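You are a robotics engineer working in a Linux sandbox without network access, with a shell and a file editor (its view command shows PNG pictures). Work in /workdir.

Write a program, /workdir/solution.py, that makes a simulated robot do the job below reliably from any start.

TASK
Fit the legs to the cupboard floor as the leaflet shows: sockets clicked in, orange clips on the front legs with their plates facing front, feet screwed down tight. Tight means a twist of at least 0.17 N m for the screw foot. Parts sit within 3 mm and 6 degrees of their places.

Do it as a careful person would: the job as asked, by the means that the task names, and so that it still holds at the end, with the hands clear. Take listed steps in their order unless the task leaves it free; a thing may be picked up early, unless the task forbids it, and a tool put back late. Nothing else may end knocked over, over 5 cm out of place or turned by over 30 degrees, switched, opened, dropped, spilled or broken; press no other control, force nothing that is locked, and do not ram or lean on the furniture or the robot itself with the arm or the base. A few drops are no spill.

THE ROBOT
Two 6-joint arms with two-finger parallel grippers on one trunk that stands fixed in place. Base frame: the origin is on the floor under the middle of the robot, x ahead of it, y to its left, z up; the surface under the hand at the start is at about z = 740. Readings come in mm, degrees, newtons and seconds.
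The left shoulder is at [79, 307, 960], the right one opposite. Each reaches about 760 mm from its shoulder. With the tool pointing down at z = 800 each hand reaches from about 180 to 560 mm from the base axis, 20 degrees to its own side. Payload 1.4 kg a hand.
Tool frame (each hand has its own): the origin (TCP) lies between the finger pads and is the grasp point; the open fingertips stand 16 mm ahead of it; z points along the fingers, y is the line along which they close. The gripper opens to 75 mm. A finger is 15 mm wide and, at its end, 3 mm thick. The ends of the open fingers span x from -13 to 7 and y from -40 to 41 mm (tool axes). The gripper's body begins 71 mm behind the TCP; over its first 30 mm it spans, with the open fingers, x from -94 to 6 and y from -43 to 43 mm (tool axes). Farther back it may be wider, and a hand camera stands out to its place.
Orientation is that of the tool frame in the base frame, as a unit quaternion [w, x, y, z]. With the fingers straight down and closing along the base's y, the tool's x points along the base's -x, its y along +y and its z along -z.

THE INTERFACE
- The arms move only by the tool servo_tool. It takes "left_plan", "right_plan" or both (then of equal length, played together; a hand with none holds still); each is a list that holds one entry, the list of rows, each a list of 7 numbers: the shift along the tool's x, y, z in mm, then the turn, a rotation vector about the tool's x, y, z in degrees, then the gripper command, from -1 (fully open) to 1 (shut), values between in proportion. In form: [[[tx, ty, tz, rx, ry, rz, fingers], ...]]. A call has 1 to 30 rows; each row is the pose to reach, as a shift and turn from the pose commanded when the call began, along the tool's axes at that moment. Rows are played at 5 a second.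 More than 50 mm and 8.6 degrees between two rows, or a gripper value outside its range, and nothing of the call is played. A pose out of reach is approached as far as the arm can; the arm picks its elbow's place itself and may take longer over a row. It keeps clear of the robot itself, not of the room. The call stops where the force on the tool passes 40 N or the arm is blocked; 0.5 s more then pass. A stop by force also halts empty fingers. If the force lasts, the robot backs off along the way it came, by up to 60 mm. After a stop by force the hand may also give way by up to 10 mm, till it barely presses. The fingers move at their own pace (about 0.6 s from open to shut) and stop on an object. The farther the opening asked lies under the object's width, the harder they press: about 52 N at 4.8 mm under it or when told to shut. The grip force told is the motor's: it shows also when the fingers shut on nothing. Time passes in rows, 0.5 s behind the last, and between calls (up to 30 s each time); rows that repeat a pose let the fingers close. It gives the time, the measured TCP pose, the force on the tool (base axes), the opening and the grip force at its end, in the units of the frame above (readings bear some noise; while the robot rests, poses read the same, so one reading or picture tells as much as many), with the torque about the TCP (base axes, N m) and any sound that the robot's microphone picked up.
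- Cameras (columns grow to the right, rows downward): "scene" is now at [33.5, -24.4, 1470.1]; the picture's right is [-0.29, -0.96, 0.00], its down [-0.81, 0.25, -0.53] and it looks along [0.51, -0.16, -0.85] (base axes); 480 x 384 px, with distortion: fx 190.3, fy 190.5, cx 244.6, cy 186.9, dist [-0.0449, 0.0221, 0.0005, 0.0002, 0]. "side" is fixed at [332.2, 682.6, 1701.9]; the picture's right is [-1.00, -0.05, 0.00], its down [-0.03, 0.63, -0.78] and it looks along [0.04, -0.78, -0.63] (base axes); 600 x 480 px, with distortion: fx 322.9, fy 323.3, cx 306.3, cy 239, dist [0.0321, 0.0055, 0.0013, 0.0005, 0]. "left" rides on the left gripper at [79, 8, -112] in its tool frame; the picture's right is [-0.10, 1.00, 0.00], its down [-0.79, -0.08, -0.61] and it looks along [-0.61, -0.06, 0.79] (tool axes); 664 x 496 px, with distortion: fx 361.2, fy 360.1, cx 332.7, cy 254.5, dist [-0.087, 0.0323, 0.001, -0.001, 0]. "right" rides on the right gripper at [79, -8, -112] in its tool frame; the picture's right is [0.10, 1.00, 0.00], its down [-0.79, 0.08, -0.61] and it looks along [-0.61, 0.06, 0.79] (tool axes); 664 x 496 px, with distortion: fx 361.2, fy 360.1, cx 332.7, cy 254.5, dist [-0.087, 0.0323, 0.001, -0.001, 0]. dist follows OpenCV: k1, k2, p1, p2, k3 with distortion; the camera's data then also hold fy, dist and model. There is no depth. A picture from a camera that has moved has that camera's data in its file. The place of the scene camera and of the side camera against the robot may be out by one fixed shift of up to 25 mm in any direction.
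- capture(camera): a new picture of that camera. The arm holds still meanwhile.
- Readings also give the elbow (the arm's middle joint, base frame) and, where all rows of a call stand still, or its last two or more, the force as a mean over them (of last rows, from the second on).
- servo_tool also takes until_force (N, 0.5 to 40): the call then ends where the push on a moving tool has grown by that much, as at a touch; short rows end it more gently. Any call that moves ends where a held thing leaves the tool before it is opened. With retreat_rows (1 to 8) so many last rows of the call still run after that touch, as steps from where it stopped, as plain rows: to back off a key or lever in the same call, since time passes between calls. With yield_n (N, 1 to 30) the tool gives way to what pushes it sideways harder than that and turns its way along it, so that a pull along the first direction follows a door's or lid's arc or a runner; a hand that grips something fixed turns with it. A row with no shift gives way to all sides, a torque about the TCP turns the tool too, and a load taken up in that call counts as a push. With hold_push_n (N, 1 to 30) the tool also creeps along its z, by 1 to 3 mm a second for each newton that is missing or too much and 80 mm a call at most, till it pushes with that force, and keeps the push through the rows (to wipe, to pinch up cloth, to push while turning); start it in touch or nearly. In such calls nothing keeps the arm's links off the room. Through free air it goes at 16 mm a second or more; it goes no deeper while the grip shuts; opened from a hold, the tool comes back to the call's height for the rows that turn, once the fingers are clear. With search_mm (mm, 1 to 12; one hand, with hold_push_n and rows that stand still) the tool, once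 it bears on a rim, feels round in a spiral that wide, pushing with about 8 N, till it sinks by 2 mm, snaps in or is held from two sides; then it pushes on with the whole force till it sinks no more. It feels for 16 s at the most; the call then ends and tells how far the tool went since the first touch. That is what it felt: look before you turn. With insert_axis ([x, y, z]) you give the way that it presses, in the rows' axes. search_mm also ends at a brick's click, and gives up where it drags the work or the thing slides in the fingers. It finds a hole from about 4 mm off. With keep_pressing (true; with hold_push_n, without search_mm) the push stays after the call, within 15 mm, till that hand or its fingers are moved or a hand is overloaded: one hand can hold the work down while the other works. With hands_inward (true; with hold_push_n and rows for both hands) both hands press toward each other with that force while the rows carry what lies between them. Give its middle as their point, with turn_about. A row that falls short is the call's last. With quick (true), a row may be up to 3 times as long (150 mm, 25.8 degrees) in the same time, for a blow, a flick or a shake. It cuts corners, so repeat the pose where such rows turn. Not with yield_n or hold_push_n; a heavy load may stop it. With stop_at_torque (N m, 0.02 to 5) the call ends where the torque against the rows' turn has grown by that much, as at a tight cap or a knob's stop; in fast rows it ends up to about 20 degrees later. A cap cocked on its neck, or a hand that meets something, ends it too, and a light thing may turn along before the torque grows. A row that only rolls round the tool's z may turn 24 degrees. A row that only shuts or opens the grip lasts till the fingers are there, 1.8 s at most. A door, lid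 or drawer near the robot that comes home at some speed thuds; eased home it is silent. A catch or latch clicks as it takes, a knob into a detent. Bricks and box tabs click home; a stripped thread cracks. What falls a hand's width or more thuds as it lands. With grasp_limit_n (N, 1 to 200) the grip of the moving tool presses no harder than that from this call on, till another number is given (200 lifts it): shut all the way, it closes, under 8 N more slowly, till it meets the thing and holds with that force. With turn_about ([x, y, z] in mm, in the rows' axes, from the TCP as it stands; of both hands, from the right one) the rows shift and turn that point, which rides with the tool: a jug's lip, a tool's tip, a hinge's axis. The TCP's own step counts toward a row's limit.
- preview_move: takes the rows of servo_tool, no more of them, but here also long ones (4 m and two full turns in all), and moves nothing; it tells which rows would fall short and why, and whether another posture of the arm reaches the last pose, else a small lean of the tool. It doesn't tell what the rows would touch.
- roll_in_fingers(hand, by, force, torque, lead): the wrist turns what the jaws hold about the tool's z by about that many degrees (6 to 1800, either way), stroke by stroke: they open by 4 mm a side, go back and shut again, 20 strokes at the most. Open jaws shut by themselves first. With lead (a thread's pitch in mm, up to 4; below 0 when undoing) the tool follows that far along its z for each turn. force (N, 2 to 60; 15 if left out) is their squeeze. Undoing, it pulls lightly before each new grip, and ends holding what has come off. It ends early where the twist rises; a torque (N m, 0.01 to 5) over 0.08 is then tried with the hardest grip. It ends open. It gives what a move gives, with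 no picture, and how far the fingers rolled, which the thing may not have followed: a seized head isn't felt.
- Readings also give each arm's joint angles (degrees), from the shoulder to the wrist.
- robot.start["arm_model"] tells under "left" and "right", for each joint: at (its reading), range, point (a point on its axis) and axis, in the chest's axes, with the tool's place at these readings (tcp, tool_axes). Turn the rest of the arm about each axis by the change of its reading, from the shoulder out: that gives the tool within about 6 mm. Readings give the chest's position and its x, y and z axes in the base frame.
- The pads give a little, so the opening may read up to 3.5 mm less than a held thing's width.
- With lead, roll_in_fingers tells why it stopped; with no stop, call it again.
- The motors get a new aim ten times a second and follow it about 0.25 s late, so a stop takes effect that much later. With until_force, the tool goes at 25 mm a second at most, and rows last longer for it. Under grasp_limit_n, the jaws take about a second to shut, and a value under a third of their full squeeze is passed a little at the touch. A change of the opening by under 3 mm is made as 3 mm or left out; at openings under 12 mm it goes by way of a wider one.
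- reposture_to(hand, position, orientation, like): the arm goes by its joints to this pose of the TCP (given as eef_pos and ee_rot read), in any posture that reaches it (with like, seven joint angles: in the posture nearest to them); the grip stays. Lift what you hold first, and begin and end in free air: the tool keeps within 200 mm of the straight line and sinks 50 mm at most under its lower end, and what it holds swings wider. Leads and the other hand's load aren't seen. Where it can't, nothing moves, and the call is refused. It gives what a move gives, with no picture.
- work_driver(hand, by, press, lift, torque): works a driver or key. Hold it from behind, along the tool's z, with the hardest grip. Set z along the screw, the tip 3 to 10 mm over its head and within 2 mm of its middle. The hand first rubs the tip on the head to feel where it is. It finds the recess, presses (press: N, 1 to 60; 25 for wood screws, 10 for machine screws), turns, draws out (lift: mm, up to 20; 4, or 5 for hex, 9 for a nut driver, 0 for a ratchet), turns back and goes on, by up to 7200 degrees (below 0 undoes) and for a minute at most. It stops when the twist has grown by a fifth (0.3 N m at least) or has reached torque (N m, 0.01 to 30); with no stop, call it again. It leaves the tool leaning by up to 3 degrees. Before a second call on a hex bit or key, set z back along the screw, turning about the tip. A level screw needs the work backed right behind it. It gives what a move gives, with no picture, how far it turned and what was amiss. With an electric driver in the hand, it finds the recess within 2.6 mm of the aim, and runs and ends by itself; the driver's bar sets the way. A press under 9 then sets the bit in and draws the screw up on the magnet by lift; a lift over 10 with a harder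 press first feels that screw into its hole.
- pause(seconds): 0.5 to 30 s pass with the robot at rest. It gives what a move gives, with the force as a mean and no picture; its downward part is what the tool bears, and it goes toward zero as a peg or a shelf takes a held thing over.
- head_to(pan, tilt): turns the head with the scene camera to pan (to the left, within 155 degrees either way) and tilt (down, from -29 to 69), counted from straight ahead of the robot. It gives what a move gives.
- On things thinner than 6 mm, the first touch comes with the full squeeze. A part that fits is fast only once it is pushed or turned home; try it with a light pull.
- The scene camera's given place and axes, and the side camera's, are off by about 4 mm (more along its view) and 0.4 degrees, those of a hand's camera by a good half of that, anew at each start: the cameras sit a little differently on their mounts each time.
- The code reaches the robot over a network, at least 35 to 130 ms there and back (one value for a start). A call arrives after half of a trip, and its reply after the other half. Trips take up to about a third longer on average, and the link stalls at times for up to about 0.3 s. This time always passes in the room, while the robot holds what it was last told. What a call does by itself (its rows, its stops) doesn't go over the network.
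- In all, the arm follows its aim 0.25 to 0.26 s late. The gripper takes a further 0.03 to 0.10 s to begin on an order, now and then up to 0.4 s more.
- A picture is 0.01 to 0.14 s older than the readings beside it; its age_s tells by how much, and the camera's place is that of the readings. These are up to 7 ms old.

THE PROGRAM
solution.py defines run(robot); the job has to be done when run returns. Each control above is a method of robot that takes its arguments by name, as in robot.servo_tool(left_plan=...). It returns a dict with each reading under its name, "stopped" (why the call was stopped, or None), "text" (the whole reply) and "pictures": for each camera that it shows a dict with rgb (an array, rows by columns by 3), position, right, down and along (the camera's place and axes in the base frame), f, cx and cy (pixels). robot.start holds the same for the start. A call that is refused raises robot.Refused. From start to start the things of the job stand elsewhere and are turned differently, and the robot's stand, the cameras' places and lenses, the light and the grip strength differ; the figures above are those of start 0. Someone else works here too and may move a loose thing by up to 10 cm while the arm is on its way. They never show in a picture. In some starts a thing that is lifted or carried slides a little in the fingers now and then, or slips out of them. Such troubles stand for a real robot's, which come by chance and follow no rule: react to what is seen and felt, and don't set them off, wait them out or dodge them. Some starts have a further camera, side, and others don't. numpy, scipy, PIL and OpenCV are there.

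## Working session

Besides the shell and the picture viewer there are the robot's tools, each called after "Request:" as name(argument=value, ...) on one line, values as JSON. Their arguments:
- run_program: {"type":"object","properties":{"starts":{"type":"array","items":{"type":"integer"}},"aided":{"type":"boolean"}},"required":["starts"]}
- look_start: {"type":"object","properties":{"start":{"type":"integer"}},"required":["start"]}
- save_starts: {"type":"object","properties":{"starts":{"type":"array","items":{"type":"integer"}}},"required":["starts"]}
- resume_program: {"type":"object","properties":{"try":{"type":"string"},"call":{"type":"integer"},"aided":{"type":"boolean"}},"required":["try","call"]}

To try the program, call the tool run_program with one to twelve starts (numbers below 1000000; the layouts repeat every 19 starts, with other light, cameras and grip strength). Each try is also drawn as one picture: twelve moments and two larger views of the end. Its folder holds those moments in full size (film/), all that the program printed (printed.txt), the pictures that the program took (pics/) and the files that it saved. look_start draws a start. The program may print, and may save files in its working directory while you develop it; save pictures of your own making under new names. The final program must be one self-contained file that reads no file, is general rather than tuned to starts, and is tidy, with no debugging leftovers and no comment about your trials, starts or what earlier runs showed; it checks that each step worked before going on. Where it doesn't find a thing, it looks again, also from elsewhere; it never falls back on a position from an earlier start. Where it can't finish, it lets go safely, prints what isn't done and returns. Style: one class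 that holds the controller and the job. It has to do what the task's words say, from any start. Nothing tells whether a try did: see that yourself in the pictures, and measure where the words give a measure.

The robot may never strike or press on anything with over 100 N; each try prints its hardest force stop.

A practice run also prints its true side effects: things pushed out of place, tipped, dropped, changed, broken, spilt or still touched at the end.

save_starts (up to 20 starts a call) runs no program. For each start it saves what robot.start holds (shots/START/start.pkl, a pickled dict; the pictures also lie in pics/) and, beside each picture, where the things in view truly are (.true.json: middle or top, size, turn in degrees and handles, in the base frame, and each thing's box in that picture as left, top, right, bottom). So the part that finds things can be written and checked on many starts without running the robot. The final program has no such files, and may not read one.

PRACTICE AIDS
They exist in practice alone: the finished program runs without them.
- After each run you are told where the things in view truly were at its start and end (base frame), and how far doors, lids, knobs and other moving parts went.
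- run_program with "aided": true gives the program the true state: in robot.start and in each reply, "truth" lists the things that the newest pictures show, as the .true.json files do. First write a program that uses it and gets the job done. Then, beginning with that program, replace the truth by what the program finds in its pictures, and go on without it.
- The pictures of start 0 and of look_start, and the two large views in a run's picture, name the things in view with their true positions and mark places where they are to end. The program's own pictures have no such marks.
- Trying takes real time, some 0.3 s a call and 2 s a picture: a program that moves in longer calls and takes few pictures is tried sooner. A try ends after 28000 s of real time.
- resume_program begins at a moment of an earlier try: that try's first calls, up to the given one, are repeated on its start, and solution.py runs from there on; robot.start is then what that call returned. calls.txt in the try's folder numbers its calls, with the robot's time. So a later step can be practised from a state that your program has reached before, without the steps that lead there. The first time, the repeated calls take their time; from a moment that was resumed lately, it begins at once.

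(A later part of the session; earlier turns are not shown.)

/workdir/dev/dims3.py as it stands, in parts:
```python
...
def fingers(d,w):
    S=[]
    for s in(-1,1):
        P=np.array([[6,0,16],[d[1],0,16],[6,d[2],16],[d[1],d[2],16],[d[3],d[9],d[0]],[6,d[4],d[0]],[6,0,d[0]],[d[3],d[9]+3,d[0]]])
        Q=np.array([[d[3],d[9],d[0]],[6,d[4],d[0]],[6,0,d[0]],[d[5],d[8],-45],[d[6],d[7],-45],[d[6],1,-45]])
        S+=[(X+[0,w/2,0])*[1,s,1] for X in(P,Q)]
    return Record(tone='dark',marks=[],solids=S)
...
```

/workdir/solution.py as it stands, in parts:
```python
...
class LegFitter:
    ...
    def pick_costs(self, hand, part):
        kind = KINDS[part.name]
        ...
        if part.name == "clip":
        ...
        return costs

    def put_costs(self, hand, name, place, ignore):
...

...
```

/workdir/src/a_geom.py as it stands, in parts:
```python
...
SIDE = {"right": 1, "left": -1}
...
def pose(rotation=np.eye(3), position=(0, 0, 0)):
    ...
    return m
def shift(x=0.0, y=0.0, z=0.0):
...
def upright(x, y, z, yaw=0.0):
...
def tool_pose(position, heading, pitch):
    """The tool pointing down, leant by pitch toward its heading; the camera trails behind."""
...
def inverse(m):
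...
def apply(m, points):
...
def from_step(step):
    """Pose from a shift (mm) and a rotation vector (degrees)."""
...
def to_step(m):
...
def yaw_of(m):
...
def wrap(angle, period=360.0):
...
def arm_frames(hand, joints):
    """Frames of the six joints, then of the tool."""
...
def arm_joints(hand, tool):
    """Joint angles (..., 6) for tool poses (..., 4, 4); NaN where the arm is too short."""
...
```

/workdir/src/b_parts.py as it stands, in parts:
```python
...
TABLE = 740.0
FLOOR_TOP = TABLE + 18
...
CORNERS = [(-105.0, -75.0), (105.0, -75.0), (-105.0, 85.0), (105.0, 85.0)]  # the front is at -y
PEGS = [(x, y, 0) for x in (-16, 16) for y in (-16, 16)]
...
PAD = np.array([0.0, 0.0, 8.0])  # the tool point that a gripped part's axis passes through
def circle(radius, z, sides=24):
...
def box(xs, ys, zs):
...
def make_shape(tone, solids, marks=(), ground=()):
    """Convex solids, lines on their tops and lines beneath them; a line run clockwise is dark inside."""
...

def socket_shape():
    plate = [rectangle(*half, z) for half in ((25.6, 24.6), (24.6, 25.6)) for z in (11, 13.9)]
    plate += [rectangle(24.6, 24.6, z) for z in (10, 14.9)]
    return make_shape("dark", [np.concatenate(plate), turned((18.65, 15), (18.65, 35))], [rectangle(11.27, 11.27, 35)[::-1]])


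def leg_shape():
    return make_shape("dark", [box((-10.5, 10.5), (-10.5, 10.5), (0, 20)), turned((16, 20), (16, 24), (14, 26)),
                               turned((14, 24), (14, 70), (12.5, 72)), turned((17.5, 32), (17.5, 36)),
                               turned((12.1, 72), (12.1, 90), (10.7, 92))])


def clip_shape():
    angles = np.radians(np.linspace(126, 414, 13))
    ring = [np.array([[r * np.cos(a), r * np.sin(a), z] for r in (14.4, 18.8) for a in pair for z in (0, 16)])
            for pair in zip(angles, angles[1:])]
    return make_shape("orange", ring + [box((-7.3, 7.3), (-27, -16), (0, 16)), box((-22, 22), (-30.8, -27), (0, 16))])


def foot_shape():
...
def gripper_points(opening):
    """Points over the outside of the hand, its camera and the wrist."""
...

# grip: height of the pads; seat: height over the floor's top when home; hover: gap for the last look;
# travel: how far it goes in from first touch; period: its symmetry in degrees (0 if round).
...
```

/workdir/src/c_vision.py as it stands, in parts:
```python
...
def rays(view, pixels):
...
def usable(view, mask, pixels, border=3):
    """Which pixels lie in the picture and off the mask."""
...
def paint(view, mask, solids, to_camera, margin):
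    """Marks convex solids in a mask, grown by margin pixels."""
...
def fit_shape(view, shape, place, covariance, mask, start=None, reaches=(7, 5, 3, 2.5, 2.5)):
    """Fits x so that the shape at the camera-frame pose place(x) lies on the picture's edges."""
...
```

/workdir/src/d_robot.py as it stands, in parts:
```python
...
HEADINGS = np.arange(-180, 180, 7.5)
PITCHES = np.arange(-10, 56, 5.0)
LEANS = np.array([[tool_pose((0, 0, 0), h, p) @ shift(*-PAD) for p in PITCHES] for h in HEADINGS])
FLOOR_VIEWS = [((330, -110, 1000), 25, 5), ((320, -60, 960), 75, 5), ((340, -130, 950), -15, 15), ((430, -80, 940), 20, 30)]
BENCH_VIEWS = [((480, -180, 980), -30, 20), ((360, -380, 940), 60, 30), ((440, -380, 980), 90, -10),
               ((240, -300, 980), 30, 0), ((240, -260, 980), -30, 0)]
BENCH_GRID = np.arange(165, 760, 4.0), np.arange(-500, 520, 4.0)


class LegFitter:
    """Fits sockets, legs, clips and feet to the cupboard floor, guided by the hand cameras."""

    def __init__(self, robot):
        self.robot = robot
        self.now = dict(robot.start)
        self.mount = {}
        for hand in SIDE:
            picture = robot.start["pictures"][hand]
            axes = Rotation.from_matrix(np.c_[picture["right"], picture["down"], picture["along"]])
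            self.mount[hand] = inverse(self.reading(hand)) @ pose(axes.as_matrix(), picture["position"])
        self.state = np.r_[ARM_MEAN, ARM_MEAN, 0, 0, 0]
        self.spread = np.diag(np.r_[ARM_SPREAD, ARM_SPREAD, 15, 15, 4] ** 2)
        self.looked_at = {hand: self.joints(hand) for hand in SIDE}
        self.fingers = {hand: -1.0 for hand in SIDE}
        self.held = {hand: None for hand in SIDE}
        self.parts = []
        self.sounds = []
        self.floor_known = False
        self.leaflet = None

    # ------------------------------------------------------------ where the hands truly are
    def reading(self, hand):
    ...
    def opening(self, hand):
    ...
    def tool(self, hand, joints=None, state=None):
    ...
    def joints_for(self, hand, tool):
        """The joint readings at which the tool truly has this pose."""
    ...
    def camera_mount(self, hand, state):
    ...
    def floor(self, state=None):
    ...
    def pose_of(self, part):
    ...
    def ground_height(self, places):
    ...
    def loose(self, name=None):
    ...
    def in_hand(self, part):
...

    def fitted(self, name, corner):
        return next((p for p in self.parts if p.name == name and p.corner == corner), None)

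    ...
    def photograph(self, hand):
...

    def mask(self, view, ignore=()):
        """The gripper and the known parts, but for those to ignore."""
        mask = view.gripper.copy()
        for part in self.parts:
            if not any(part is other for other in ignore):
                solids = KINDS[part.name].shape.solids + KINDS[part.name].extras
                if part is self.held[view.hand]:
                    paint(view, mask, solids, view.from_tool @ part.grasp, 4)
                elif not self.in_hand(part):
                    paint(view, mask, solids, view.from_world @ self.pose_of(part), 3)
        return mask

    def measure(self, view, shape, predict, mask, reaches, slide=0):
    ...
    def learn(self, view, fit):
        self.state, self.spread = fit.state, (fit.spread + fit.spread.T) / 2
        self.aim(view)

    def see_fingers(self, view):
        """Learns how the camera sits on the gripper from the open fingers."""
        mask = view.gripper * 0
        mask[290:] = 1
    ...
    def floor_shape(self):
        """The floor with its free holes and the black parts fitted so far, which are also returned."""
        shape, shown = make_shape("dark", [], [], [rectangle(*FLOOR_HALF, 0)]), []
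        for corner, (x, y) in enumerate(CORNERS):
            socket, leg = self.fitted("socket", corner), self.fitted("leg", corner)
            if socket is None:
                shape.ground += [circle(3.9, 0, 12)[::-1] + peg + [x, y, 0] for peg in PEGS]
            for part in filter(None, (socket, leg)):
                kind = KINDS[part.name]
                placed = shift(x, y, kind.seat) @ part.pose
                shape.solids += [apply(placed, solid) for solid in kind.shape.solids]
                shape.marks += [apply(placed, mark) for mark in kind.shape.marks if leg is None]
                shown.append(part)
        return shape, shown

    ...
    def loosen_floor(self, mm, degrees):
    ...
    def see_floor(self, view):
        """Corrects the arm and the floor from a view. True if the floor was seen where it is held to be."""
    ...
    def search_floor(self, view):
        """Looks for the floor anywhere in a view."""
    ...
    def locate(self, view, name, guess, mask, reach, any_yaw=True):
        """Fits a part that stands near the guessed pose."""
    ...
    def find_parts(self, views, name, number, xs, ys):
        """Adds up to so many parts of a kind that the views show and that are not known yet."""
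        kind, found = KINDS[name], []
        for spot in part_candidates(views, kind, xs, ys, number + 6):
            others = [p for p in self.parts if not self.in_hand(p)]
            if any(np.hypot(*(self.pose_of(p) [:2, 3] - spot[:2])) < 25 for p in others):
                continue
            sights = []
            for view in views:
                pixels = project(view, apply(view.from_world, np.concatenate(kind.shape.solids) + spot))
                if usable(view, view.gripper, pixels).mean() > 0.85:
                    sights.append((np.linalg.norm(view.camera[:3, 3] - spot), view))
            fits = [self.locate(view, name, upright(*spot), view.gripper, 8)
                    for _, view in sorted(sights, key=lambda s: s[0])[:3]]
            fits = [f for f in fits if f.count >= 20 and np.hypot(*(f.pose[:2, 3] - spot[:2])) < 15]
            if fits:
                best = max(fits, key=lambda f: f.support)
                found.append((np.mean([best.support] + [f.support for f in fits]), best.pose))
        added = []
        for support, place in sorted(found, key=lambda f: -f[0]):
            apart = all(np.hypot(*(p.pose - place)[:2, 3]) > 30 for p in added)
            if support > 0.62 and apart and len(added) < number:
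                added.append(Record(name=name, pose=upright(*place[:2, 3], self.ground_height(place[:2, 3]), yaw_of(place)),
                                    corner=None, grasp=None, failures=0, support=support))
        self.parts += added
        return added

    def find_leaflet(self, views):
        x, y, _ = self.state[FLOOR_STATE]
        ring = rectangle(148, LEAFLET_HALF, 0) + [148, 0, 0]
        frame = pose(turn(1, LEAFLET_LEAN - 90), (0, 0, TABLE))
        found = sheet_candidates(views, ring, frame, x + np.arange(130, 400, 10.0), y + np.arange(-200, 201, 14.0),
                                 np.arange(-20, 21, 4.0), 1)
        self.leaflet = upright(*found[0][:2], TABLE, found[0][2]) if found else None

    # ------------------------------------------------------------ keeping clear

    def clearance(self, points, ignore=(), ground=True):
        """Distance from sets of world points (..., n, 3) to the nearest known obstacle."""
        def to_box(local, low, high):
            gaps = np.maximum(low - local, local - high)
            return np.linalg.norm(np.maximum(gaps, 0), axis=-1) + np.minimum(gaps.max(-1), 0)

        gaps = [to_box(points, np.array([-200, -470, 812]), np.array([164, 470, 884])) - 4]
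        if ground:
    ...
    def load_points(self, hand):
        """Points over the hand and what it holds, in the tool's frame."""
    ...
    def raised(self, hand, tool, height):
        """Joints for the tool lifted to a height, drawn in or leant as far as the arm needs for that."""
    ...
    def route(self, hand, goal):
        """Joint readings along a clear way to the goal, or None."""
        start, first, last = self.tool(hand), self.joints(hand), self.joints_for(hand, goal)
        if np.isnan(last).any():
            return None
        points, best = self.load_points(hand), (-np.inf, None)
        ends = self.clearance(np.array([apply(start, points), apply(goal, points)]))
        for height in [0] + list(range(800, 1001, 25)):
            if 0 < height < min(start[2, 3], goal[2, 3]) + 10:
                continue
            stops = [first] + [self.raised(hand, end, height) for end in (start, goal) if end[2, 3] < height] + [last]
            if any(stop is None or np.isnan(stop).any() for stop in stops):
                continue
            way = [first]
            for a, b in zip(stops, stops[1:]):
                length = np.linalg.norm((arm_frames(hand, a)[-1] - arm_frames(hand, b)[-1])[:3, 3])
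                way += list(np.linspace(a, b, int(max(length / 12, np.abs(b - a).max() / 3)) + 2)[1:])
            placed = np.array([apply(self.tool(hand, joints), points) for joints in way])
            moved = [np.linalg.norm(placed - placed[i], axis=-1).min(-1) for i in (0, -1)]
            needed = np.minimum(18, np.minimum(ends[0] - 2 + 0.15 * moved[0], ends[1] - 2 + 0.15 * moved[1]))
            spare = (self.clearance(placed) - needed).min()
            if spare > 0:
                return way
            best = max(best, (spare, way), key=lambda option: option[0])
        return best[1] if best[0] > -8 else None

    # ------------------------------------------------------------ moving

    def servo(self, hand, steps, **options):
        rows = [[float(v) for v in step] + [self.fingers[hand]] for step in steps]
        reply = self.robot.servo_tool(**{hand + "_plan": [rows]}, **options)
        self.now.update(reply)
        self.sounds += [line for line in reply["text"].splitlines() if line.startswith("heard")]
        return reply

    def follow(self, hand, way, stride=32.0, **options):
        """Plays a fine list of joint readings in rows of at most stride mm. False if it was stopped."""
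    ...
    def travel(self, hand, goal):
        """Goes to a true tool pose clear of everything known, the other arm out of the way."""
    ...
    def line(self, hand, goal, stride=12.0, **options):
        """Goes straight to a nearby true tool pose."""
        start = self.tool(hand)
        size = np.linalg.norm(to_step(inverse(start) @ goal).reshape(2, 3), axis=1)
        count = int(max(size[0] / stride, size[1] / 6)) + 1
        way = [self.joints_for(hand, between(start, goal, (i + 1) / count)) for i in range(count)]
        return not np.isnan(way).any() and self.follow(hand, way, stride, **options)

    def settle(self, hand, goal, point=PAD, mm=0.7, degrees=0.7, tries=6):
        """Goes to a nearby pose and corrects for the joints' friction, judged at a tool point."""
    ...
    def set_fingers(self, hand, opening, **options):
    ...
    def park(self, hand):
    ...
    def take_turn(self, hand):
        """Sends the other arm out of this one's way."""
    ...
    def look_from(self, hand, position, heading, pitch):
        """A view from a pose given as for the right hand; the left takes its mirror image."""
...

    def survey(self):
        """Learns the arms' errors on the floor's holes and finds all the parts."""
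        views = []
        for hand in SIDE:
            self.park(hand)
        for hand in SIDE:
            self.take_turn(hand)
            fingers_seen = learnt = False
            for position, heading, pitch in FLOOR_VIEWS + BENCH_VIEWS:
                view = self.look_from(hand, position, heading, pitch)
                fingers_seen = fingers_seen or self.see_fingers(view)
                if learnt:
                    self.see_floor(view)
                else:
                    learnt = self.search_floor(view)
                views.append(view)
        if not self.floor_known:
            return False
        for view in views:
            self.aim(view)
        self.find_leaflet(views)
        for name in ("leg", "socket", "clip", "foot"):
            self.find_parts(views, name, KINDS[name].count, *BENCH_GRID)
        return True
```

View /workdir/tmp/a.png

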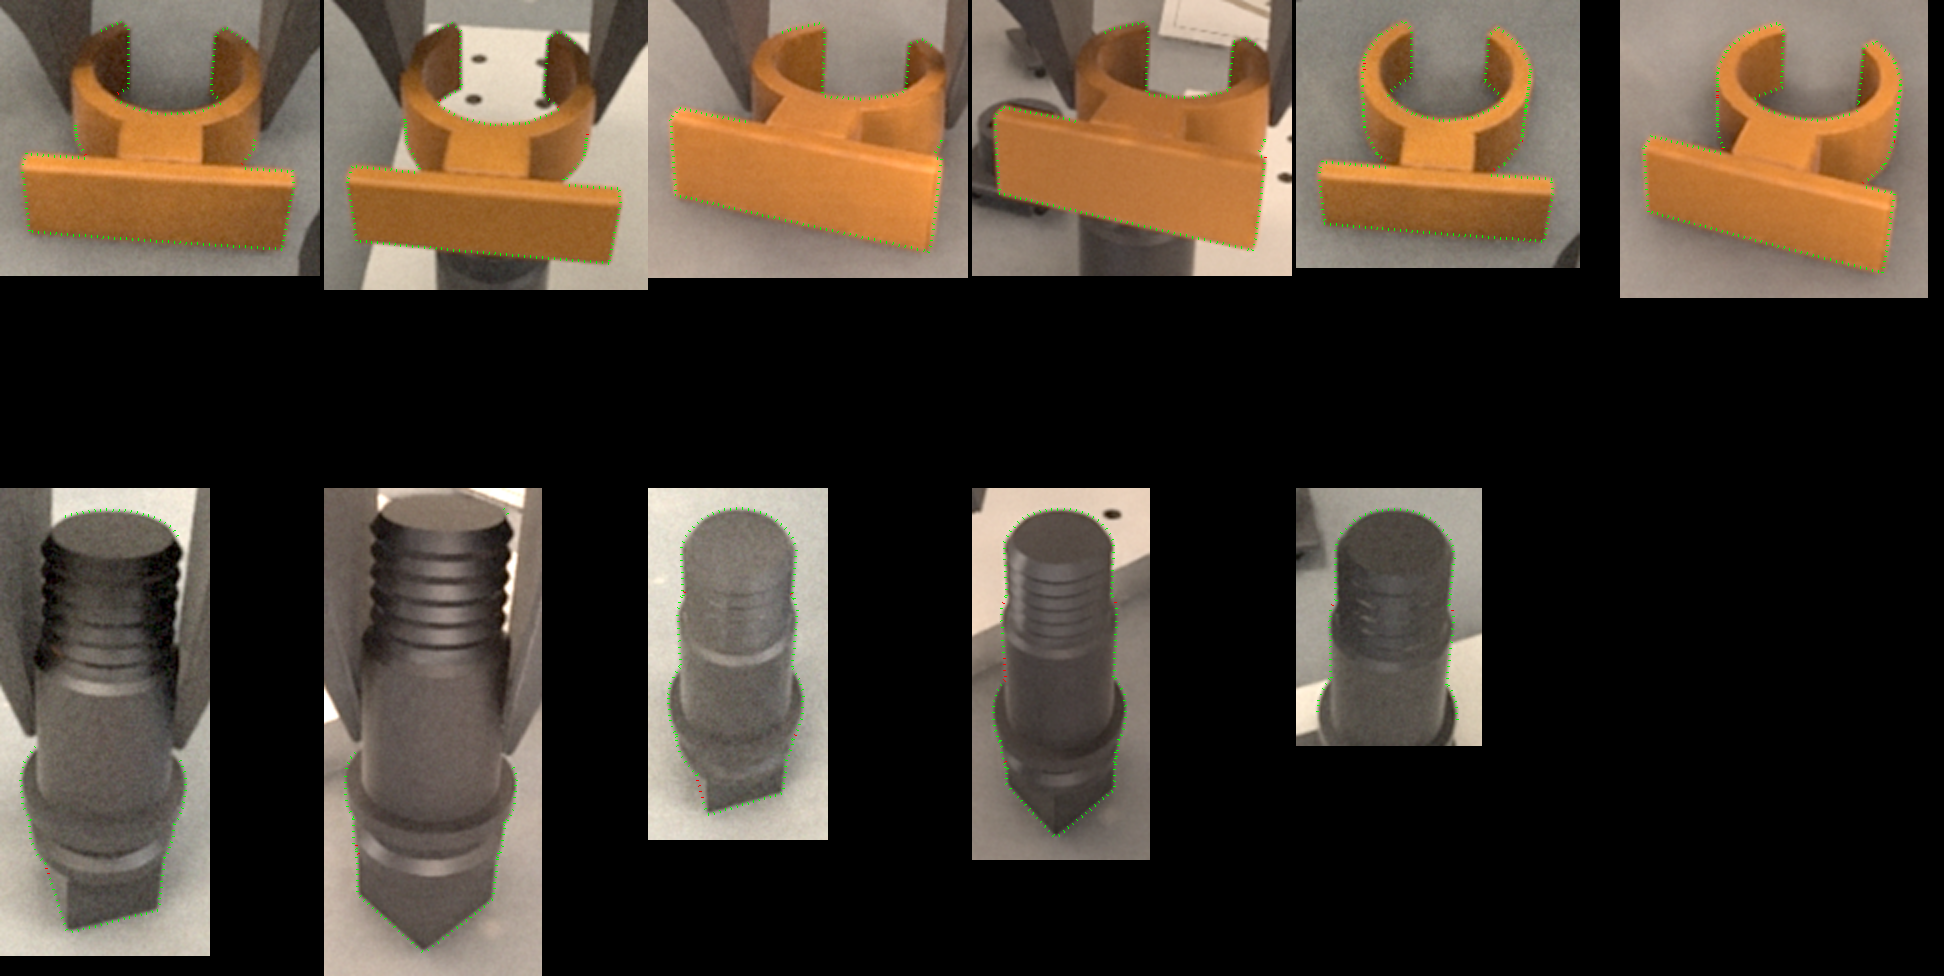

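```bash
cd /workdir; python3 - <<'EOF'
import re
def sub(fn,a,b):
    s=open(fn).read(); assert s.count(a)==1,(fn,a,s.count(a)); open(fn,'w').write(s.replace(a,b))
B='src/b_parts.py'
sub(B,'box((-10.5, 10.5), (-10.5, 10.5), (0, 20)), turned((16, 20), (16, 24), (14, 26)),','box((-10.9, 10.9), (-10.9, 10.9), (0, 20)), turned((16, 20), (16, 24.5), (14, 26.5)),')
sub(B,'turned((14, 24), (14, 70), (12.5, 72)), turned((17.5, 32), (17.5, 36)),','turned((13.85, 24), (13.85, 69.5), (12.5, 71.5)), turned((17.45, 31.7), (17.45, 36)),')
sub(B,'turned((12.1, 72), (12.1, 90), (10.7, 92))','turned((12.25, 71), (12.25, 90), (10.9, 92))')
sub(B,'for r in (14.4, 18.8) for a in pair for z in (0, 16)','for r in (15, 19) for a in pair for z in (0.1, 15.9)')
sub(B,'[box((-7.3, 7.3), (-27, -16), (0, 16)), box((-22, 22), (-30.8, -27), (0, 16))]','[box((-7.3, 7.3), (-28, -16), (0.1, 15.9)),\n                                        box((-22, 22), (-31, -27.8), (0.1, 15.9))]')
s=open(B).read()
s=s[:s.index('# grip: height')]+'''# grip: height of the pads; seat: height over the floor's top when home; travel: the way from first touch to there;
# hover: gap for a look; push: force (N); slack: how far off it still goes in; period: symmetry (0 if round).
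KINDS = {
    "socket": Record(shape=socket_shape(), extras=[box((-20, 20), (-20, 20), (0, 10))], tiers=[(33, 15), (19, 35)],
                     count=4, height=35, width=38, opening=62, grip=28, period=90,
                     seat=-10, travel=10, hover=25, push=22, slack=1.1,
                     probes=probes((13, 20, 42, range(-90, 91, 30)), (35, 8, 38, [140, 180, 220]),
                                   (33, 13, 40, [-110, 110]))),
    "leg": Record(shape=leg_shape(), extras=[], tiers=[(17.5, 36), (14, 92)],
                  count=4, height=92, width=28, opening=56, grip=56, period=90,
                  seat=5, travel=20, hover=25, push=14, slack=1.1,
                  probes=probes(*[(z, 6, 22, [-90, 90]) for z in (10, 30, 50, 70, 88)], (92, 3, 21, [160, 200]),
                                (0, 5, 25, [-20, 20]))),
    "clip": Record(shape=clip_shape(), extras=[], tiers=[(36, 16)],
                   count=2, height=16, width=37, opening=60, grip=12.5, period=360,
                   seat=41, travel=56, hover=14, push=14, slack=2.5,
                   probes=probes((10, 16, 46, range(0, 360, 30)))),
    "foot": Record(shape=foot_shape(), extras=[turned((17, 0), (17, 24))], tiers=[(25, 32)],
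                   count=4, height=32, width=50, opening=75, grip=27, period=0,
                   seat=74.3, travel=22.7, hover=14, push=8, slack=1.6,
                   probes=probes((30, 18, 32, range(90, 271, 30)), (25, 18, 34, range(-60, 61, 30)))),
}
THREAD_START, THREAD_PITCH = 15.7, 4.0  # a foot rests this far over its seat before it is turned
'''
open(B,'w').write(s)

D='src/d_robot.py'
sub(D,'''

class LegFitter:''','''

class Setback(Exception):
    """A step went wrong in a way that calls for a new look and a new plan."""


class LegFitter:''')
sub(D,'''        self.sounds = []
        self.floor_known = False
        self.leaflet = None
''','''        self.clicks = 0
        self.floor_known = False
        self.leaflet = self.jig = None
''')
sub(D,'''        self.state, self.spread = fit.state, (fit.spread + fit.spread.T) / 2
        self.aim(view)
''','''        self.state, self.spread = fit.state, (fit.spread + fit.spread.T) / 2
        from_tool, part = view.from_tool, self.held[view.hand]
        self.aim(view)
        if part is not None:
            part.grasp = inverse(view.from_tool) @ from_tool @ part.grasp
''')
sub(D,'''            if socket is None:
                shape.ground += [circle(3.9, 0, 12)[::-1] + peg + [x, y, 0] for peg in PEGS]
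            for part in filter(None, (socket, leg)):
''','''            if socket is None:
                shape.ground += [circle(3.9, 0, 12)[::-1] + peg + [x, y, 0] for peg in PEGS]
            for part in (p for p in (socket, leg) if p is not None and p.done):
''')
sub(D,'''corner=None, grasp=None, failures=0, support=support))''','''corner=None, done=False, grasp=None, tried=[], support=support))''')
sub(D,'''    # ------------------------------------------------------------ keeping clear
''','''    def find_jig(self, views):
        """Notes the neighbouring jig, known by its green rim, as something to keep off."""
        spots = []
        for view in views:
            sight = rays(view, view.green[usable(view, view.gripper, view.green)]) @ view.camera[:3, :3].T
            sight = sight[sight[:, 2] < -0.3]
            spots.append((view.camera[:3, 3] + sight * (TABLE + 8 - view.camera[2, 3]) / sight[:, 2:])[:, :2])
        spots = np.concatenate(spots)
        spots = spots[np.all((spots > [200, 150]) & (spots < [700, 600]), 1)]
        if len(spots) > 100:
            (near, edge), (far, _) = np.percentile(spots, [2, 98], axis=0)
            places = np.array([p.pose[:2, 3] for p in self.parts]).reshape(-1, 2)
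            if not np.any((places[:, 0] > near) & (places[:, 0] < far) & (places[:, 1] > edge)):
                self.jig = near - 15, max(far + 15, near + 170), edge - 5

    # ------------------------------------------------------------ keeping clear
''')
sub(D,'''        for part in self.parts:
            if self.in_hand(part) or any(part is other for other in ignore):
                continue
''','''        if self.jig is not None:
            near, far, edge = self.jig
            gaps += [to_box(points, np.array([near, edge + inset, 0]), np.array([far, 900, TABLE + height]))
                     for inset, height in ((0, 45), (90, 110))]
        for part in self.parts:
            if self.in_hand(part) or any(part is other for other in ignore):
                continue
''')
s=open(D).read()
a=s.index('        points, best = self.load_points(hand)'); b=s.index('    # ------------------------------------------------------------ moving')
s=s[:a]+'''        points, best = self.load_points(hand), (6, None)
        tips = np.array([apply(start, points), apply(goal, points)])
        ends = self.clearance(tips)
        cruise = TABLE + 110 + max(start[2, 3] - tips[0, :, 2].min(), goal[2, 3] - tips[1, :, 2].min())
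        heights = list(np.arange(cruise, cruise + 130, 25)) + [cruise - 25, cruise - 50, 0]
        if np.linalg.norm(tips[0] - tips[1], axis=1).max() < 80 or np.linalg.norm((tips[0] - tips[1])[:, :2], axis=1).max() < 30:
            heights.insert(0, 0)
        for height in heights:
            stops = [first] + [self.raised(hand, end, height) for end in (start, goal) if end[2, 3] < height] + [last]
            if any(stop is None or np.isnan(stop).any() for stop in stops):
                continue
            way = [first]
            for a, b in zip(stops, stops[1:]):
                length = np.linalg.norm((arm_frames(hand, a)[-1] - arm_frames(hand, b)[-1])[:3, 3])
                way += list(np.linspace(a, b, int(max(length / 12, np.abs(b - a).max() / 3)) + 2)[1:])
            placed = np.array([apply(self.tool(hand, joints), points) for joints in way])
            moved = [np.linalg.norm(placed - placed[i], axis=-1).min(-1) for i in (0, -1)]
            gaps = self.clearance(placed)
            gap = gaps[gaps < np.minimum(ends[0] + 0.15 * moved[0], ends[1] + 0.15 * moved[1]) - 3].min(initial=30)
            if gap >= 25:
                return way
            best = max(best, (gap, way), key=lambda option: option[0])
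        return best[1]

'''+s[b:]
open(D,'w').write(s)
sub(D,'''        self.sounds += [line for line in reply["text"].splitlines() if line.startswith("heard")]
        return reply
''','''        self.clicks += any(word in str(reply.get("heard")) for word in ("snap", "click"))
        part = self.held[hand]
        if part is not None and self.opening(hand) < KINDS[part.name].width - 9:
            self.held[hand] = None
            self.forget(part, self.tool(hand)[:2, 3])
            raise Setback(f"a {part.name} slipped out of the fingers")
        return reply
''')
sub(D,'''        return not np.isnan(way).any() and self.follow(hand, way, stride, **options)
''','''        way = [joints for joints in way if not np.isnan(joints).any()]
        return self.follow(hand, way, stride, **options) and len(way) == count
''')
sub(D,'''    def fitted(self, name, corner):''','''    def forget(self, part, near):
        """Strikes a part off as lost and notes where to look for it first."""
        self.parts = [p for p in self.parts if p is not part]
        self.lost_at[part.name] = np.array(near)

    def fitted(self, name, corner):''')
sub(D,'''        self.parts = []
        self.clicks''','''        self.parts, self.lost_at = [], {}
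        self.clicks''')
s=open(D).read()
s=s[:s.index('    def survey(self):')]+'''    def look_at(self, hand, point, distance, heading=None):
        """A view of a point from about that far, along about that heading if one is given; None if out of reach."""
        aim = apply(self.camera_mount(hand, self.state), np.array([0, -0.25, 0.97]) * distance)
        tools = shift(*point) @ LEANS @ shift(*PAD) @ shift(*-aim)
        costs = self.awkwardness(hand, tools, 75, 0, [], wanted=40) + (PITCHES / 15) ** 2
        if heading is not None:
            costs += (wrap(HEADINGS - heading)[:, None] / 25) ** 2
        best = np.unravel_index(costs.argmin(), costs.shape)
        if np.isinf(costs[best]) or not self.take_turn(hand) or not self.travel(hand, tools[best]):
            return None
        return self.photograph(hand)

    def survey(self):
        """Learns the arms' errors on the floor's holes and finds the parts."""
        views = []
        for hand in SIDE:
            self.park(hand)
        for hand in SIDE:
            self.take_turn(hand)
            fingers_seen = learnt = False
            for position, heading, pitch in FLOOR_VIEWS + BENCH_VIEWS:
                view = self.look_from(hand, position, heading, pitch)
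                fingers_seen = fingers_seen or self.see_fingers(view)
                if learnt:
                    self.see_floor(view)
                else:
                    learnt = self.search_floor(view)
                views.append(view)
        if not self.floor_known:
            return False
        for view in views:
            self.aim(view)
        self.find_leaflet(views)
        for name in ("leg", "socket", "clip", "foot"):
            self.find_parts(views, name, KINDS[name].count, *BENCH_GRID)
        self.find_jig(views)
        return True

    def missing(self, name):
        return KINDS[name].count - sum(part.name == name for part in self.parts)

    def search(self, name):
        """Looks for the missing parts of a kind: round the place where one was lost, then all over the bench."""
        near, views = self.lost_at.pop(name, None), []
        if near is not None:
            hand, span = "left" if near[1] > 0 else "right", np.arange(-170, 171, 4.0)
            self.set_fingers(hand, 75)
            for heading in (0, 60, -60):
                view = self.look_at(hand, np.r_[near, TABLE], 380, heading)
                if view is not None:
                    self.see_floor(view)
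                    views.append(view)
                    if self.find_parts(views, name, self.missing(name), near[0] + span, near[1] + span):
                        return
        for hand in SIDE:
            self.set_fingers(hand, 75)
            for (x, y), heading in itertools.product(SEARCH_SPOTS, (-30, 60)):
                view = self.look_at(hand, (x, y * SIDE[hand], TABLE), 340, heading * SIDE[hand])
                if view is not None:
                    self.see_floor(view)
                    views.append(view)
            self.find_parts(views, name, self.missing(name), *BENCH_GRID)
            if not self.missing(name):
                return

    def find_floor(self, view):
        """Makes sure of the floor's place from this view or, if it has been moved, from further ones."""
        if self.see_floor(view):
            return
        middle = self.floor()[:3, 3]
        for heading in (0, 45, -45):
            view = self.look_at(view.hand, middle, 420, heading) or view
            if self.search_floor(view):
                break
        raise Setback("the cupboard floor was not where it had been")
'''
s=s.replace('BENCH_GRID =','SEARCH_SPOTS = [(300, -100), (550, -100), (550, -330), (300, -350)]\nBENCH_GRID =')
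open(D,'w').write(s)
EOF
cat > src/e_job.py <<'EOF'
    # ------------------------------------------------------------ choosing grasps

    def awkwardness(self, hand, tools, opening, rise, ignore, wanted=12):
        """How hard it is for a hand to come down by rise to each of these tool poses; inf if it can't."""
        room = np.minimum(self.room(hand, tools), self.room(hand, shift(z=rise) @ tools))
        costs, near = np.full(room.shape, np.inf), room > 2
        if near.any():
            points, tools = gripper_points(opening), tools[near]
            placed = points @ tools[:, :3, :3].transpose(0, 2, 1) + tools[:, None, :3, 3]
            gap = np.minimum(self.clearance(placed, ignore, ground=False), self.clearance(placed[:, points[:, 2] < -10], ignore))
            sway = arm_joints(hand, tools)[:, 4] - 90
            cost = 30 / room[near] + np.maximum(wanted - gap, 0) ** 2 / wanted + (np.nan_to_num(sway) / 40) ** 2
            costs[near] = np.where(gap > 0, cost, np.inf)
        return costs

    def lean_costs(self, hand, name, place, opening, rise, ignore):
        """Awkwardness of each heading and pitch for a hand on a part at this place."""
        tools = shift(*apply(place, [0, 0, KINDS[name].grip])) @ LEANS
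        return self.awkwardness(hand, tools, opening, rise, ignore) + ((PITCHES - 18) / 22) ** 2

    def table_costs(self, hand, part, place):
        kind = KINDS[part.name]
        return self.lean_costs(hand, part.name, place, kind.opening, kind.height - kind.grip + 30, [part])

    def corner_costs(self, hand, name, corner):
        kind = KINDS[name]
        return self.lean_costs(hand, name, self.seat(name, corner), kind.width + 14, kind.travel + kind.hover, self.stack(corner))

    @staticmethod
    def grip_costs(hand, part, place):
        """What speaks against each heading: a clip's plate and gap, and grasps that have failed before."""
        costs = np.zeros(len(HEADINGS))
        if part.name == "clip":
            skew = np.abs(wrap(HEADINGS - yaw_of(place) - 90, 180))
            costs += np.where(skew < 20, (skew / 12) ** 2, np.inf)
        for heading in (heading for by, heading in part.tried if by == hand):
            costs += 6 * np.exp(-(wrap(HEADINGS - heading) / 25) ** 2)
        return costs[:, None]

    def pair_up(self, part, start, pick_costs, end, put_costs):
        """The cheapest grasp that serves at both ends, given each hand's costs there."""
        period, ways = KINDS[part.name].period or 7.5, []
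        steps = {int(round((yaw_of(end) - yaw_of(start) + spin) / 7.5)) for spin in np.arange(0, 360, period)}
        for hand in SIDE:
            costs = pick_costs[hand] + self.grip_costs(hand, part, start)
            costs += np.min([np.roll(put_costs[hand], -step, 0) for step in steps], 0)
            heading, pitch = np.unravel_index(costs.argmin(), costs.shape)
            ways.append(Record(part=part, hand=hand, heading=HEADINGS[heading], pitch=PITCHES[pitch],
                               cost=costs[heading, pitch], corner=None, place=end))
        return min(ways, key=lambda way: way.cost)

    def stack(self, corner):
        return [p for p in self.parts if p.corner == corner]

    def free_places(self, part):
        """Places where a part can be stood for a while, the handiest for both arms first."""
        spots = [apply(self.floor(), [x, 5, 0]) for x in (0, -50, 50) if part.name != "foot"]
        spots += sorted(box(range(240, 480, 40), range(-280, 281, 40), [TABLE]), key=lambda s: np.hypot(s[0] - 300, s[1]))
        places = []
        for spot in spots:
            clear = self.clearance(spot + [[0, 0, 5]], [part], ground=False) > 50
            level = np.all(self.ground_height(spot + circle(45, 0, 12)) == round(spot[2]))
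            if clear and level and all(np.linalg.norm(spot - p[:3, 3]) > 45 for p in places):
                places.append(upright(*spot))
        return places[:10]

    def plan(self, name, corners):
        """The next move: a loose part straight to a free corner, or first to a place where it is easier to take."""
        parts = self.loose(name)
        picks = [{hand: self.table_costs(hand, part, part.pose) for hand in SIDE} for part in parts]
        puts = {corner: {hand: self.corner_costs(hand, name, corner) for hand in SIDE} for corner in corners}
        ways = {(index, corner): self.pair_up(part, part.pose, picks[index], self.seat(name, corner), puts[corner])
                for index, part in enumerate(parts) for corner in corners}
        pairings = [list(enumerate(order)) for order in itertools.permutations(corners, len(parts))]
        pairing = min(pairings, key=lambda pairs: sum(min(ways[pair].cost, 40) for pair in pairs))

        def urgency(pair):
            pick, put = (min(c.min() for c in costs.values()) for costs in (picks[pair[0]], puts[pair[1]]))
            return min(pick, 99) + min(ways[pair].cost, 99) - 3 * min(put, 20)

        index, corner = min(pairing, key=urgency)
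        part, best = parts[index], ways[index, corner]
        best.corner = corner
        for place in self.free_places(part) if best.cost > 20 else []:
            there = {hand: self.table_costs(hand, part, place) for hand in SIDE}
            for yaw in np.arange(0, KINDS[name].period or 1, 15):
                rest = place @ upright(0, 0, 0, yaw)
                way = self.pair_up(part, part.pose, picks[index], rest, there)
                way.cost += 8 + self.pair_up(part, rest, there, self.seat(name, corner), puts[corner]).cost
                best = min(best, way, key=lambda option: option.cost)
        if np.isinf(best.cost):
            raise Setback(f"no hand can take a {name} to its corner")
        return best

    def best_spin(self, hand, place, spins, rise, ignore):
        """Of these turns of the held part at a place, the handiest, and how awkward it is."""
        part = self.held[hand]
        tools = np.array([place @ upright(0, 0, 0, spin) @ inverse(part.grasp) for spin in spins])
        costs = self.awkwardness(hand, tools, KINDS[part.name].width + 14, rise, ignore)
        return spins[costs.argmin()], costs.min()

    # ------------------------------------------------------------ taking hold

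    def see_part(self, view, part):
        """Corrects a loose part's place from a view. False if it isn't there."""
        fit = self.locate(view, part.name, part.pose, self.mask(view, [part], part), 36)
        if fit.support < 0.6 or fit.count < 30:
            return False
        part.pose = upright(*fit.pose[:2, 3], part.pose[2, 3], yaw_of(fit.pose))
        return True

    def see_held(self, view, shape):
        """Corrects how the held part sits in the fingers from a view. False if it can't be made out."""
        part = self.held[view.hand]
        pivot = shift(*apply(inverse(part.grasp), PAD))
        axes, mask = pose(part.grasp[:3, :3].T), self.mask(view, [part], part)

        def place(x):
            return part.grasp @ pivot @ axes @ from_step(x[:6]) @ inverse(axes) @ upright(0, 0, 0, x[6]) @ inverse(pivot)

        def fit_within(spread, reaches):
            return fit_shape(view, shape, lambda x: view.from_tool @ place(x), spread, mask, reaches=reaches)

        fit = fit_within(part.spread, (5, 3, 2.5, 2.5))
        for scale, reaches in ((1, (10, 7, 5, 3, 2.5)), (2, (22, 16, 11, 7, 5, 3, 2.5))):
            if fit.support < 0.88:
                wider = fit_within(np.diag(scale * GRASP_SPREAD) ** 2, reaches)
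                fit = wider if wider.support > fit.support + 0.08 else fit
        if fit.support < 0.55:
            return False
        part.grasp, part.spread = place(fit.x), fit.covariance + np.diag(0.15 * GRASP_SPREAD) ** 2
        return True

    def pick(self, hand, part, heading, pitch):
        kind = KINDS[part.name]
        part.tried.append((hand, heading))
        self.take_turn(hand)
        self.fingers[hand] = 1 - kind.opening / 37.5

        def grip_pose(rise=0.0):
            return tool_pose(apply(part.pose, [0, 0, kind.grip + rise]), heading, pitch) @ shift(*-PAD)

        rise = kind.height - kind.grip + 26
        for _ in range(3):
            if not self.travel(hand, grip_pose(rise)):
                raise Setback(f"the way to a {part.name} is blocked")
            before = part.pose
            if not self.see_part(self.photograph(hand), part):
                self.forget(part, part.pose[:2, 3])
                raise Setback(f"a {part.name} is not where it was")
            if np.linalg.norm((part.pose - before)[:2, 3]) < 7:
                break
        self.line(hand, grip_pose(rise))
        if not self.settle(hand, grip_pose(), mm=1.2, degrees=1.5, tries=4):
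            raise Setback(f"the fingers did not get round a {part.name}")
        self.set_fingers(hand, 0, grasp_limit_n=200)
        if not kind.width - 5 < self.opening(hand) < kind.width + 3:
            self.set_fingers(hand, kind.opening)
            raise Setback(f"the fingers missed a {part.name}")
        part.grasp, part.spread = inverse(self.tool(hand)) @ part.pose, np.diag(GRASP_SPREAD) ** 2
        part.grasp[1, 3] -= apply(part.grasp, [0, 0, kind.grip])[1]
        self.held[hand] = part
        self.see_held(self.photograph(hand), kind.shape)
        self.line(hand, shift(z=30) @ self.tool(hand))

    def let_go(self, hand):
        part, self.held[hand] = self.held[hand], None
        self.set_fingers(hand, KINDS[part.name].width + 14)

    def rise(self, hand, mm):
        self.line(hand, shift(z=mm) @ self.tool(hand))

    def set_down(self, hand, place, spins):
        """Stands the held part at a place, turned by one of the spins. False if the hand can't get there."""
        part = self.held[hand]
        kind = KINDS[part.name]
        spin, cost = self.best_spin(hand, place, spins, 30, [])
        place = place @ upright(0, 0, 0, spin)
        if np.isinf(cost) or not self.travel(hand, shift(z=25) @ place @ inverse(part.grasp)):
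            return False
        view = self.photograph(hand)
        self.see_floor(view)
        self.see_held(view, plain_shape(kind.shape))
        self.settle(hand, shift(z=8) @ place @ inverse(part.grasp), mm=1.5, tries=3)
        self.line(hand, shift(z=-12) @ place @ inverse(part.grasp), 2, until_force=8)
        stands = self.tool(hand) @ part.grasp
        part.pose, part.tried = upright(*stands[:2, 3], place[2, 3], yaw_of(stands)), []
        self.let_go(hand)
        self.rise(hand, kind.height - kind.grip + 26)
        return True

    # ------------------------------------------------------------ fitting

    def look(self, hand):
        """Measures the floor and the held part in one view."""
        view = self.photograph(hand)
        self.see_held(view, plain_shape(KINDS[self.held[hand].name].shape))
        self.find_floor(view)

    def insert(self, hand, corner):
        """Lines the held part up over a corner and pushes it home, trying again to one side where it meets the rim."""
        part = self.held[hand]
        kind = KINDS[part.name]
        spin, cost = self.best_spin(hand, self.seat(part.name, corner), np.arange(0, 360, kind.period or 7.5),
                                    kind.travel + kind.hover, self.stack(corner))
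        spin += CLIP_LEAD * (part.name == "clip")

        def goal(x, y, z):
            return self.seat(part.name, corner) @ upright(x, y, z, spin) @ inverse(part.grasp)

        def offset():
            return (inverse(self.seat(part.name, corner)) @ self.tool(hand) @ part.grasp)[:3, 3]

        above = kind.travel + kind.hover
        if part.name == "leg" and self.travel(hand, goal(*(-0.5 * np.array(CORNERS[corner])), above)):
            self.look(hand)
        for _ in range(3):
            if np.isinf(cost) or not self.travel(hand, goal(0, 0, above)):
                raise Setback(f"the {part.name} can't be brought over its corner")
            self.look(hand)
            if np.linalg.norm(offset() - [0, 0, above]) < 7:
                break
        odds = 1 / (1 + np.sum(PECKS ** 2, 1) / 2.5) ** 2.5
        home = THREAD_START if part.name == "foot" else 0
        for attempt in range(15):
            if attempt % 3 == 0:
                self.settle(hand, goal(0, 0, kind.travel + 5), part.grasp[:3, 3], mm=1.0, tries=4)
                self.look(hand)
            aim = PECKS[(catch_chance(PECKS[:, None] - PECKS, kind.slack, 0.4) @ odds).argmax()]
            self.settle(hand, goal(*aim, kind.travel + 2), part.grasp[:3, 3], mm=0.5)
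            tried, clicks = offset()[:2], self.clicks
            for push in (kind.push, kind.push + 8):
                self.line(hand, goal(*aim, home - 24), 3, until_force=push)
                self.loosen_floor(0.4, 0.15)
                left = offset()[2] - home
                if self.clicks > clicks if part.name == "socket" else left < 2.5:
                    return self.leave_fitted(hand, corner)
                if offset()[2] > kind.travel - 3.5:
                    break
                aim = offset()[:2]
            odds *= 1 - 0.85 * catch_chance(PECKS - tried, kind.slack, 0.25)
            self.rise(hand, kind.travel + 4 - offset()[2])
        raise Setback(f"the {part.name} would not go in")

    def leave_fitted(self, hand, corner):
        """Lets go of a part at its corner and checks by eye that it sits right."""
        part = self.held[hand]
        kind = KINDS[part.name]
        yaw = yaw_of(inverse(self.floor()) @ self.tool(hand) @ part.grasp)
        part.corner = corner
        part.pose = upright(0, 0, THREAD_START * (part.name == "foot"), wrap(yaw, kind.period) if kind.period else 0)
        self.let_go(hand)
        self.rise(hand, 12 if part.name == "foot" else kind.travel + 20)
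        view = self.photograph(hand)
        self.see_floor(view)
        self.inspect(view, part)
        if part.name == "socket":
            part.pose = np.eye(4)
        part.done = part.name != "foot"

    def inspect(self, view, part):
        """Measures the height and turn of a part at its corner. False if it can't be made out."""
        kind = KINDS[part.name]
        base = view.from_world @ self.pose_of(part)
        spread = np.diag([0.7, 0.7, 4, 0.5, 0.5, 6 if kind.period else 0.01]) ** 2
        mask = view.gripper if part.name == "foot" else self.mask(view, [part], part)
        fits = [fit_shape(view, plain_shape(kind.shape), lambda x: base @ from_step(x), spread, mask, reaches=reaches)
                for reaches in ((5, 3, 2.5, 2.5), (16, 11, 7, 5, 3, 2.5))]
        fit = fits[int(fits[1].support > fits[0].support + 0.08)]
        if fit.support < 0.6 or fit.count < 30:
            return False
        part.pose = part.pose @ upright(0, 0, fit.x[2], fit.x[5])
        return True

    # ------------------------------------------------------------ screwing

    def plan_strokes(self, corner, usual):
        """The hand, pitch and range of headings that turn a corner's foot with the longest easy stroke."""
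        tools = shift(*apply(self.seat("foot", corner), [0, 0, KINDS["foot"].grip])) @ LEANS
        plans = []
        for hand in SIDE:
            costs = self.awkwardness(hand, tools, 68, THREAD_START + 12, self.stack(corner))
            for pitch, first in itertools.product(range(len(PITCHES)), range(len(HEADINGS))):
                worst = np.maximum.accumulate(np.roll(costs[:, pitch], -first)[:21])
                merits = 40 * np.log(np.arange(21) + 1e-3) - 3 * worst - 0.5 * abs(PITCHES[pitch]) + 8 * (hand == usual)
                steps = merits.argmax()
                plans.append(Record(merit=merits[steps], hand=hand, pitch=PITCHES[pitch],
                                    end=HEADINGS[first], start=HEADINGS[first] + 7.5 * steps))
        best = max(plans, key=lambda plan: plan.merit)
        if np.isinf(best.merit) or best.start == best.end:
            raise Setback("no hand can turn a foot")
        return best

    def screw(self, part, usual):
        """Turns a foot down its thread, stroke by stroke, till it is tight."""
        plan = self.plan_strokes(part.corner, usual)
        hand, grip = plan.hand, KINDS["foot"].grip

        def at(heading, rise=0.0):
            return tool_pose(apply(self.pose_of(part), [0, 0, grip + rise]), heading, plan.pitch) @ shift(*-PAD)

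        def heading_now():
            middle = (plan.start + plan.end) / 2
            across = self.tool(hand)[:2, 1]
            return middle + wrap(np.degrees(np.arctan2(-across[0], across[1])) - middle)

        def swing(end, step, lead, **options):
            start, origin = heading_now(), inverse(self.reading(hand))
            headings = np.linspace(start, end, int(abs(end - start) / step) + 2)[1:]
            joints = [self.joints_for(hand, at(h, lead * (h - start) / 360)) for h in headings]
            rows = [to_step(origin @ arm_frames(hand, j)[-1]) for j in joints if not np.isnan(j).any()]
            stopped = self.servo(hand, rows or [np.zeros(6)], **options)["stopped"]
            return stopped, start - heading_now()

        self.take_turn(hand)
        self.fingers[hand] = 1 - 68 / 37.5
        if not self.travel(hand, at(plan.start, 28)):
            raise Setback("the way to a foot is blocked")
        self.find_floor(self.photograph(hand))
        self.line(hand, at(plan.start, 28))
        turned, stops = 0.0, 0
        while turned < 2600 and stops < 6 and not part.done:
            self.settle(hand, at(plan.start), mm=1.5, degrees=2, tries=2)
            view = self.photograph(hand)
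            self.loosen_floor(0.5, 0.2)
            self.find_floor(view)
            self.inspect(view, part)
            self.settle(hand, at(plan.start), mm=1.0, degrees=2, tries=3)
            self.set_fingers(hand, 0, grasp_limit_n=18)
            if not 45 < self.opening(hand) < 53:
                self.set_fingers(hand, 68)
                raise Setback("the fingers missed a foot")
            if stops and part.pose[2, 3] < 2.5:
                stopped, angle = swing(max(plan.end, plan.start - 40), 2, 0, stop_at_torque=0.3)
                part.done = bool(stopped)
            else:
                stopped, angle = swing(plan.end, 7.5, THREAD_PITCH, stop_at_torque=0.2)
            stops = stops + 1 if stopped else 0
            turned += max(angle, 10)
            part.pose = shift(z=max(part.pose[2, 3] - THREAD_PITCH * angle / 360, 0))
            self.set_fingers(hand, 68)
            if not part.done:
                swing(plan.start, 14, 0, quick=True)
        self.rise(hand, 30)
        if not part.done:
            raise Setback("a foot did not come tight")

    # ------------------------------------------------------------ the job

    def fit_next(self, name, corners):
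        unturned = [p for p in self.parts if p.name == "foot" and p.corner is not None and not p.done]
        if unturned:
            return self.screw(unturned[0], None)
        if self.missing(name):
            self.search(name)
        if not self.loose(name):
            raise Setback(f"a {name} can't be found")
        way = self.plan(name, corners)
        self.pick(way.hand, way.part, way.heading, way.pitch)
        if way.corner is not None:
            self.insert(way.hand, way.corner)
            if name == "foot":
                self.screw(way.part, way.hand)
        elif not self.set_down(way.hand, way.place, np.arange(0, 360, KINDS[name].period or 7.5)):
            raise Setback(f"the {name} can't be brought to a free place")

    def free_hands(self):
        """Stands down whatever a hand still holds and lifts the hands off the work."""
        for hand in SIDE:
            if self.tool(hand)[2, 3] < FLOOR_TOP + 140:
                self.rise(hand, 35)
            for place in self.free_places(self.held[hand]) if self.held[hand] else []:
                if self.set_down(hand, place, HEADINGS):
                    break

    def open_corners(self, name):
        return [c for c in range(KINDS[name].count) if not getattr(self.fitted(name, c), "done", False)]

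    def fit_all(self, name):
        setbacks = 0
        while self.open_corners(name) and setbacks < 8:
            try:
                if setbacks:
                    self.free_hands()
                self.fit_next(name, self.open_corners(name))
            except Setback as setback:
                print(f"Trying again: {setback}.")
                setbacks += 1
        return not self.open_corners(name)

    def run(self):
        if self.survey():
            all(self.fit_all(name) for name in KINDS)
        self.free_hands()
        for hand in SIDE:
            self.park(hand)
        left = [f"{len(self.open_corners(name))} x {name}" for name in KINDS if self.open_corners(name)]
        print("Not done: " + ", ".join(left) if left else "All legs are fitted.")
EOF
python3 - <<'EOF'
def sub(fn,a,b):
    s=open(fn).read(); assert s.count(a)==1,(fn,a,s.count(a)); open(fn,'w').write(s.replace(a,b))
D='/workdir/src/d_robot.py'
sub(D,'''    def mask(self, view, ignore=()):
        """The gripper and the known parts, but for those to ignore."""
        mask = view.gripper.copy()
        for part in self.parts:
            if not any(part is other for other in ignore):
                solids = KINDS[part.name].shape.solids + KINDS[part.name].extras
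                if part is self.held[view.hand]:
                    paint(view, mask, solids, view.from_tool @ part.grasp, 4)
                elif not self.in_hand(part):
                    paint(view, mask, solids, view.from_world @ self.pose_of(part), 3)
        return mask
''','''    def to_camera(self, view, part):
        return view.from_tool @ part.grasp if part is self.held[view.hand] else view.from_world @ self.pose_of(part)

    def mask(self, view, ignore=(), subject=None):
        """The gripper and the known parts, but for those to ignore and those that a subject stands out against."""
        mask = view.gripper.copy()
        for part in self.parts:
            if any(part is other for other in ignore) or (self.in_hand(part) and part is not self.held[view.hand]):
                continue
            kind, to_camera = KINDS[part.name], self.to_camera(view, part)
            if subject is not None and KINDS[subject.name].shape.tone != kind.shape.tone:
                if apply(to_camera, [0, 0, kind.height])[2] > self.to_camera(view, subject)[2, 3]:
                    continue
            paint(view, mask, kind.shape.solids + kind.extras, to_camera, 4)
        return mask
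''')
sub(D,'BENCH_GRID =','''GRASP_SPREAD = np.array([2.5, 0.7, 2.5, 0.7, 3, 0.7, 5])  # shifts and turns in the fingers, then the part's own turn
PECKS = box(np.arange(-4, 4.1, 0.4), np.arange(-4, 4.1, 0.4), [0])[:, :2]
CLIP_LEAD = 2.0  # tightening a foot drags the clip round by the leg's play
BENCH_GRID =''')
sub(D,'''

class Setback''','''

def catch_chance(misses, slack, blur):
    """How likely a part is to go in when it comes down this far off."""
    return 1 / (1 + np.exp((np.linalg.norm(misses, axis=-1) - slack) / blur))


class Setback''')
sub('/workdir/src/b_parts.py','''def socket_shape():''','''def plain_shape(shape):
    """The shape as it is sought over the white floor, where a white part may be the brighter or the darker."""
    return make_shape("either", shape.solids) if shape.tone == "white" else shape


def socket_shape():''')
EOF
cat tmp/t3.py
```

```text
exec(open('/workdir/dev/off.py').read())
import json
NAMES={'leg socket':'socket','cabinet leg':'leg','plinth clip':'clip','screw foot':'foot'}
def scene(st):
    S=pickle.load(open(f'/workdir/shots/{st}/start.pkl','rb'))
    things={}
    for fn in glob.glob(f'/workdir/shots/{st}/pics/*.true.json'):
        for x in json.load(open(fn))['things']: things[x['name'],tuple(x['centre'])]=x
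    f=LegFitter(Record(start=S))
    for x in things.values():
        if x['name']=='cupboard floor': f.state[FLOOR_STATE]=x['centre'][0],x['centre'][1],x['yaw']
        if 'legs leaflet' in x['name']: f.leaflet=upright(*x['centre'][:2],TABLE,x['yaw']+90)@shift(-96)
        if x['name'] in NAMES:
            n=NAMES[x['name']]
            f.parts.append(Record(name=n,pose=upright(*x['centre'][:2],TABLE,x['yaw'])@shift(0,7*(n=='clip')),corner=None,grasp=None,failures=0))
    return f
if __name__=='__main__':
  for st in range(19):
    f=scene(st); out=[]; t=time.time()
    if f.leaflet is None: f.leaflet=upright(f.state[54]+220,f.state[55],TABLE,0)
    for name in KINDS:
        corners=[0,1] if name=='clip' else [0,1,2,3]
        n=len(f.loose(name))
        if n<len(corners): out.append(f'{name} n={n}'); continue
        T=f.options(name,corners)
        best=min(itertools.permutations(range(n),len(corners)),key=lambda p:sum(min(T[i,c].cost,40) for i,c in zip(p,corners)))
        out.append(name+' '+' '.join(f'{T[i,c].hand[0]}{T[i,c].pitch:.0f}:{T[i,c].cost:.0f}' for i,c in zip(best,corners)))
        for i,c in zip(best,corners): T[i,c].part.corner=c; T[i,c].part.pose=np.eye(4)
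    print(st,f.state[FLOOR_STATE],' | '.join(out),f'{time.time()-t:.0f}s')
```

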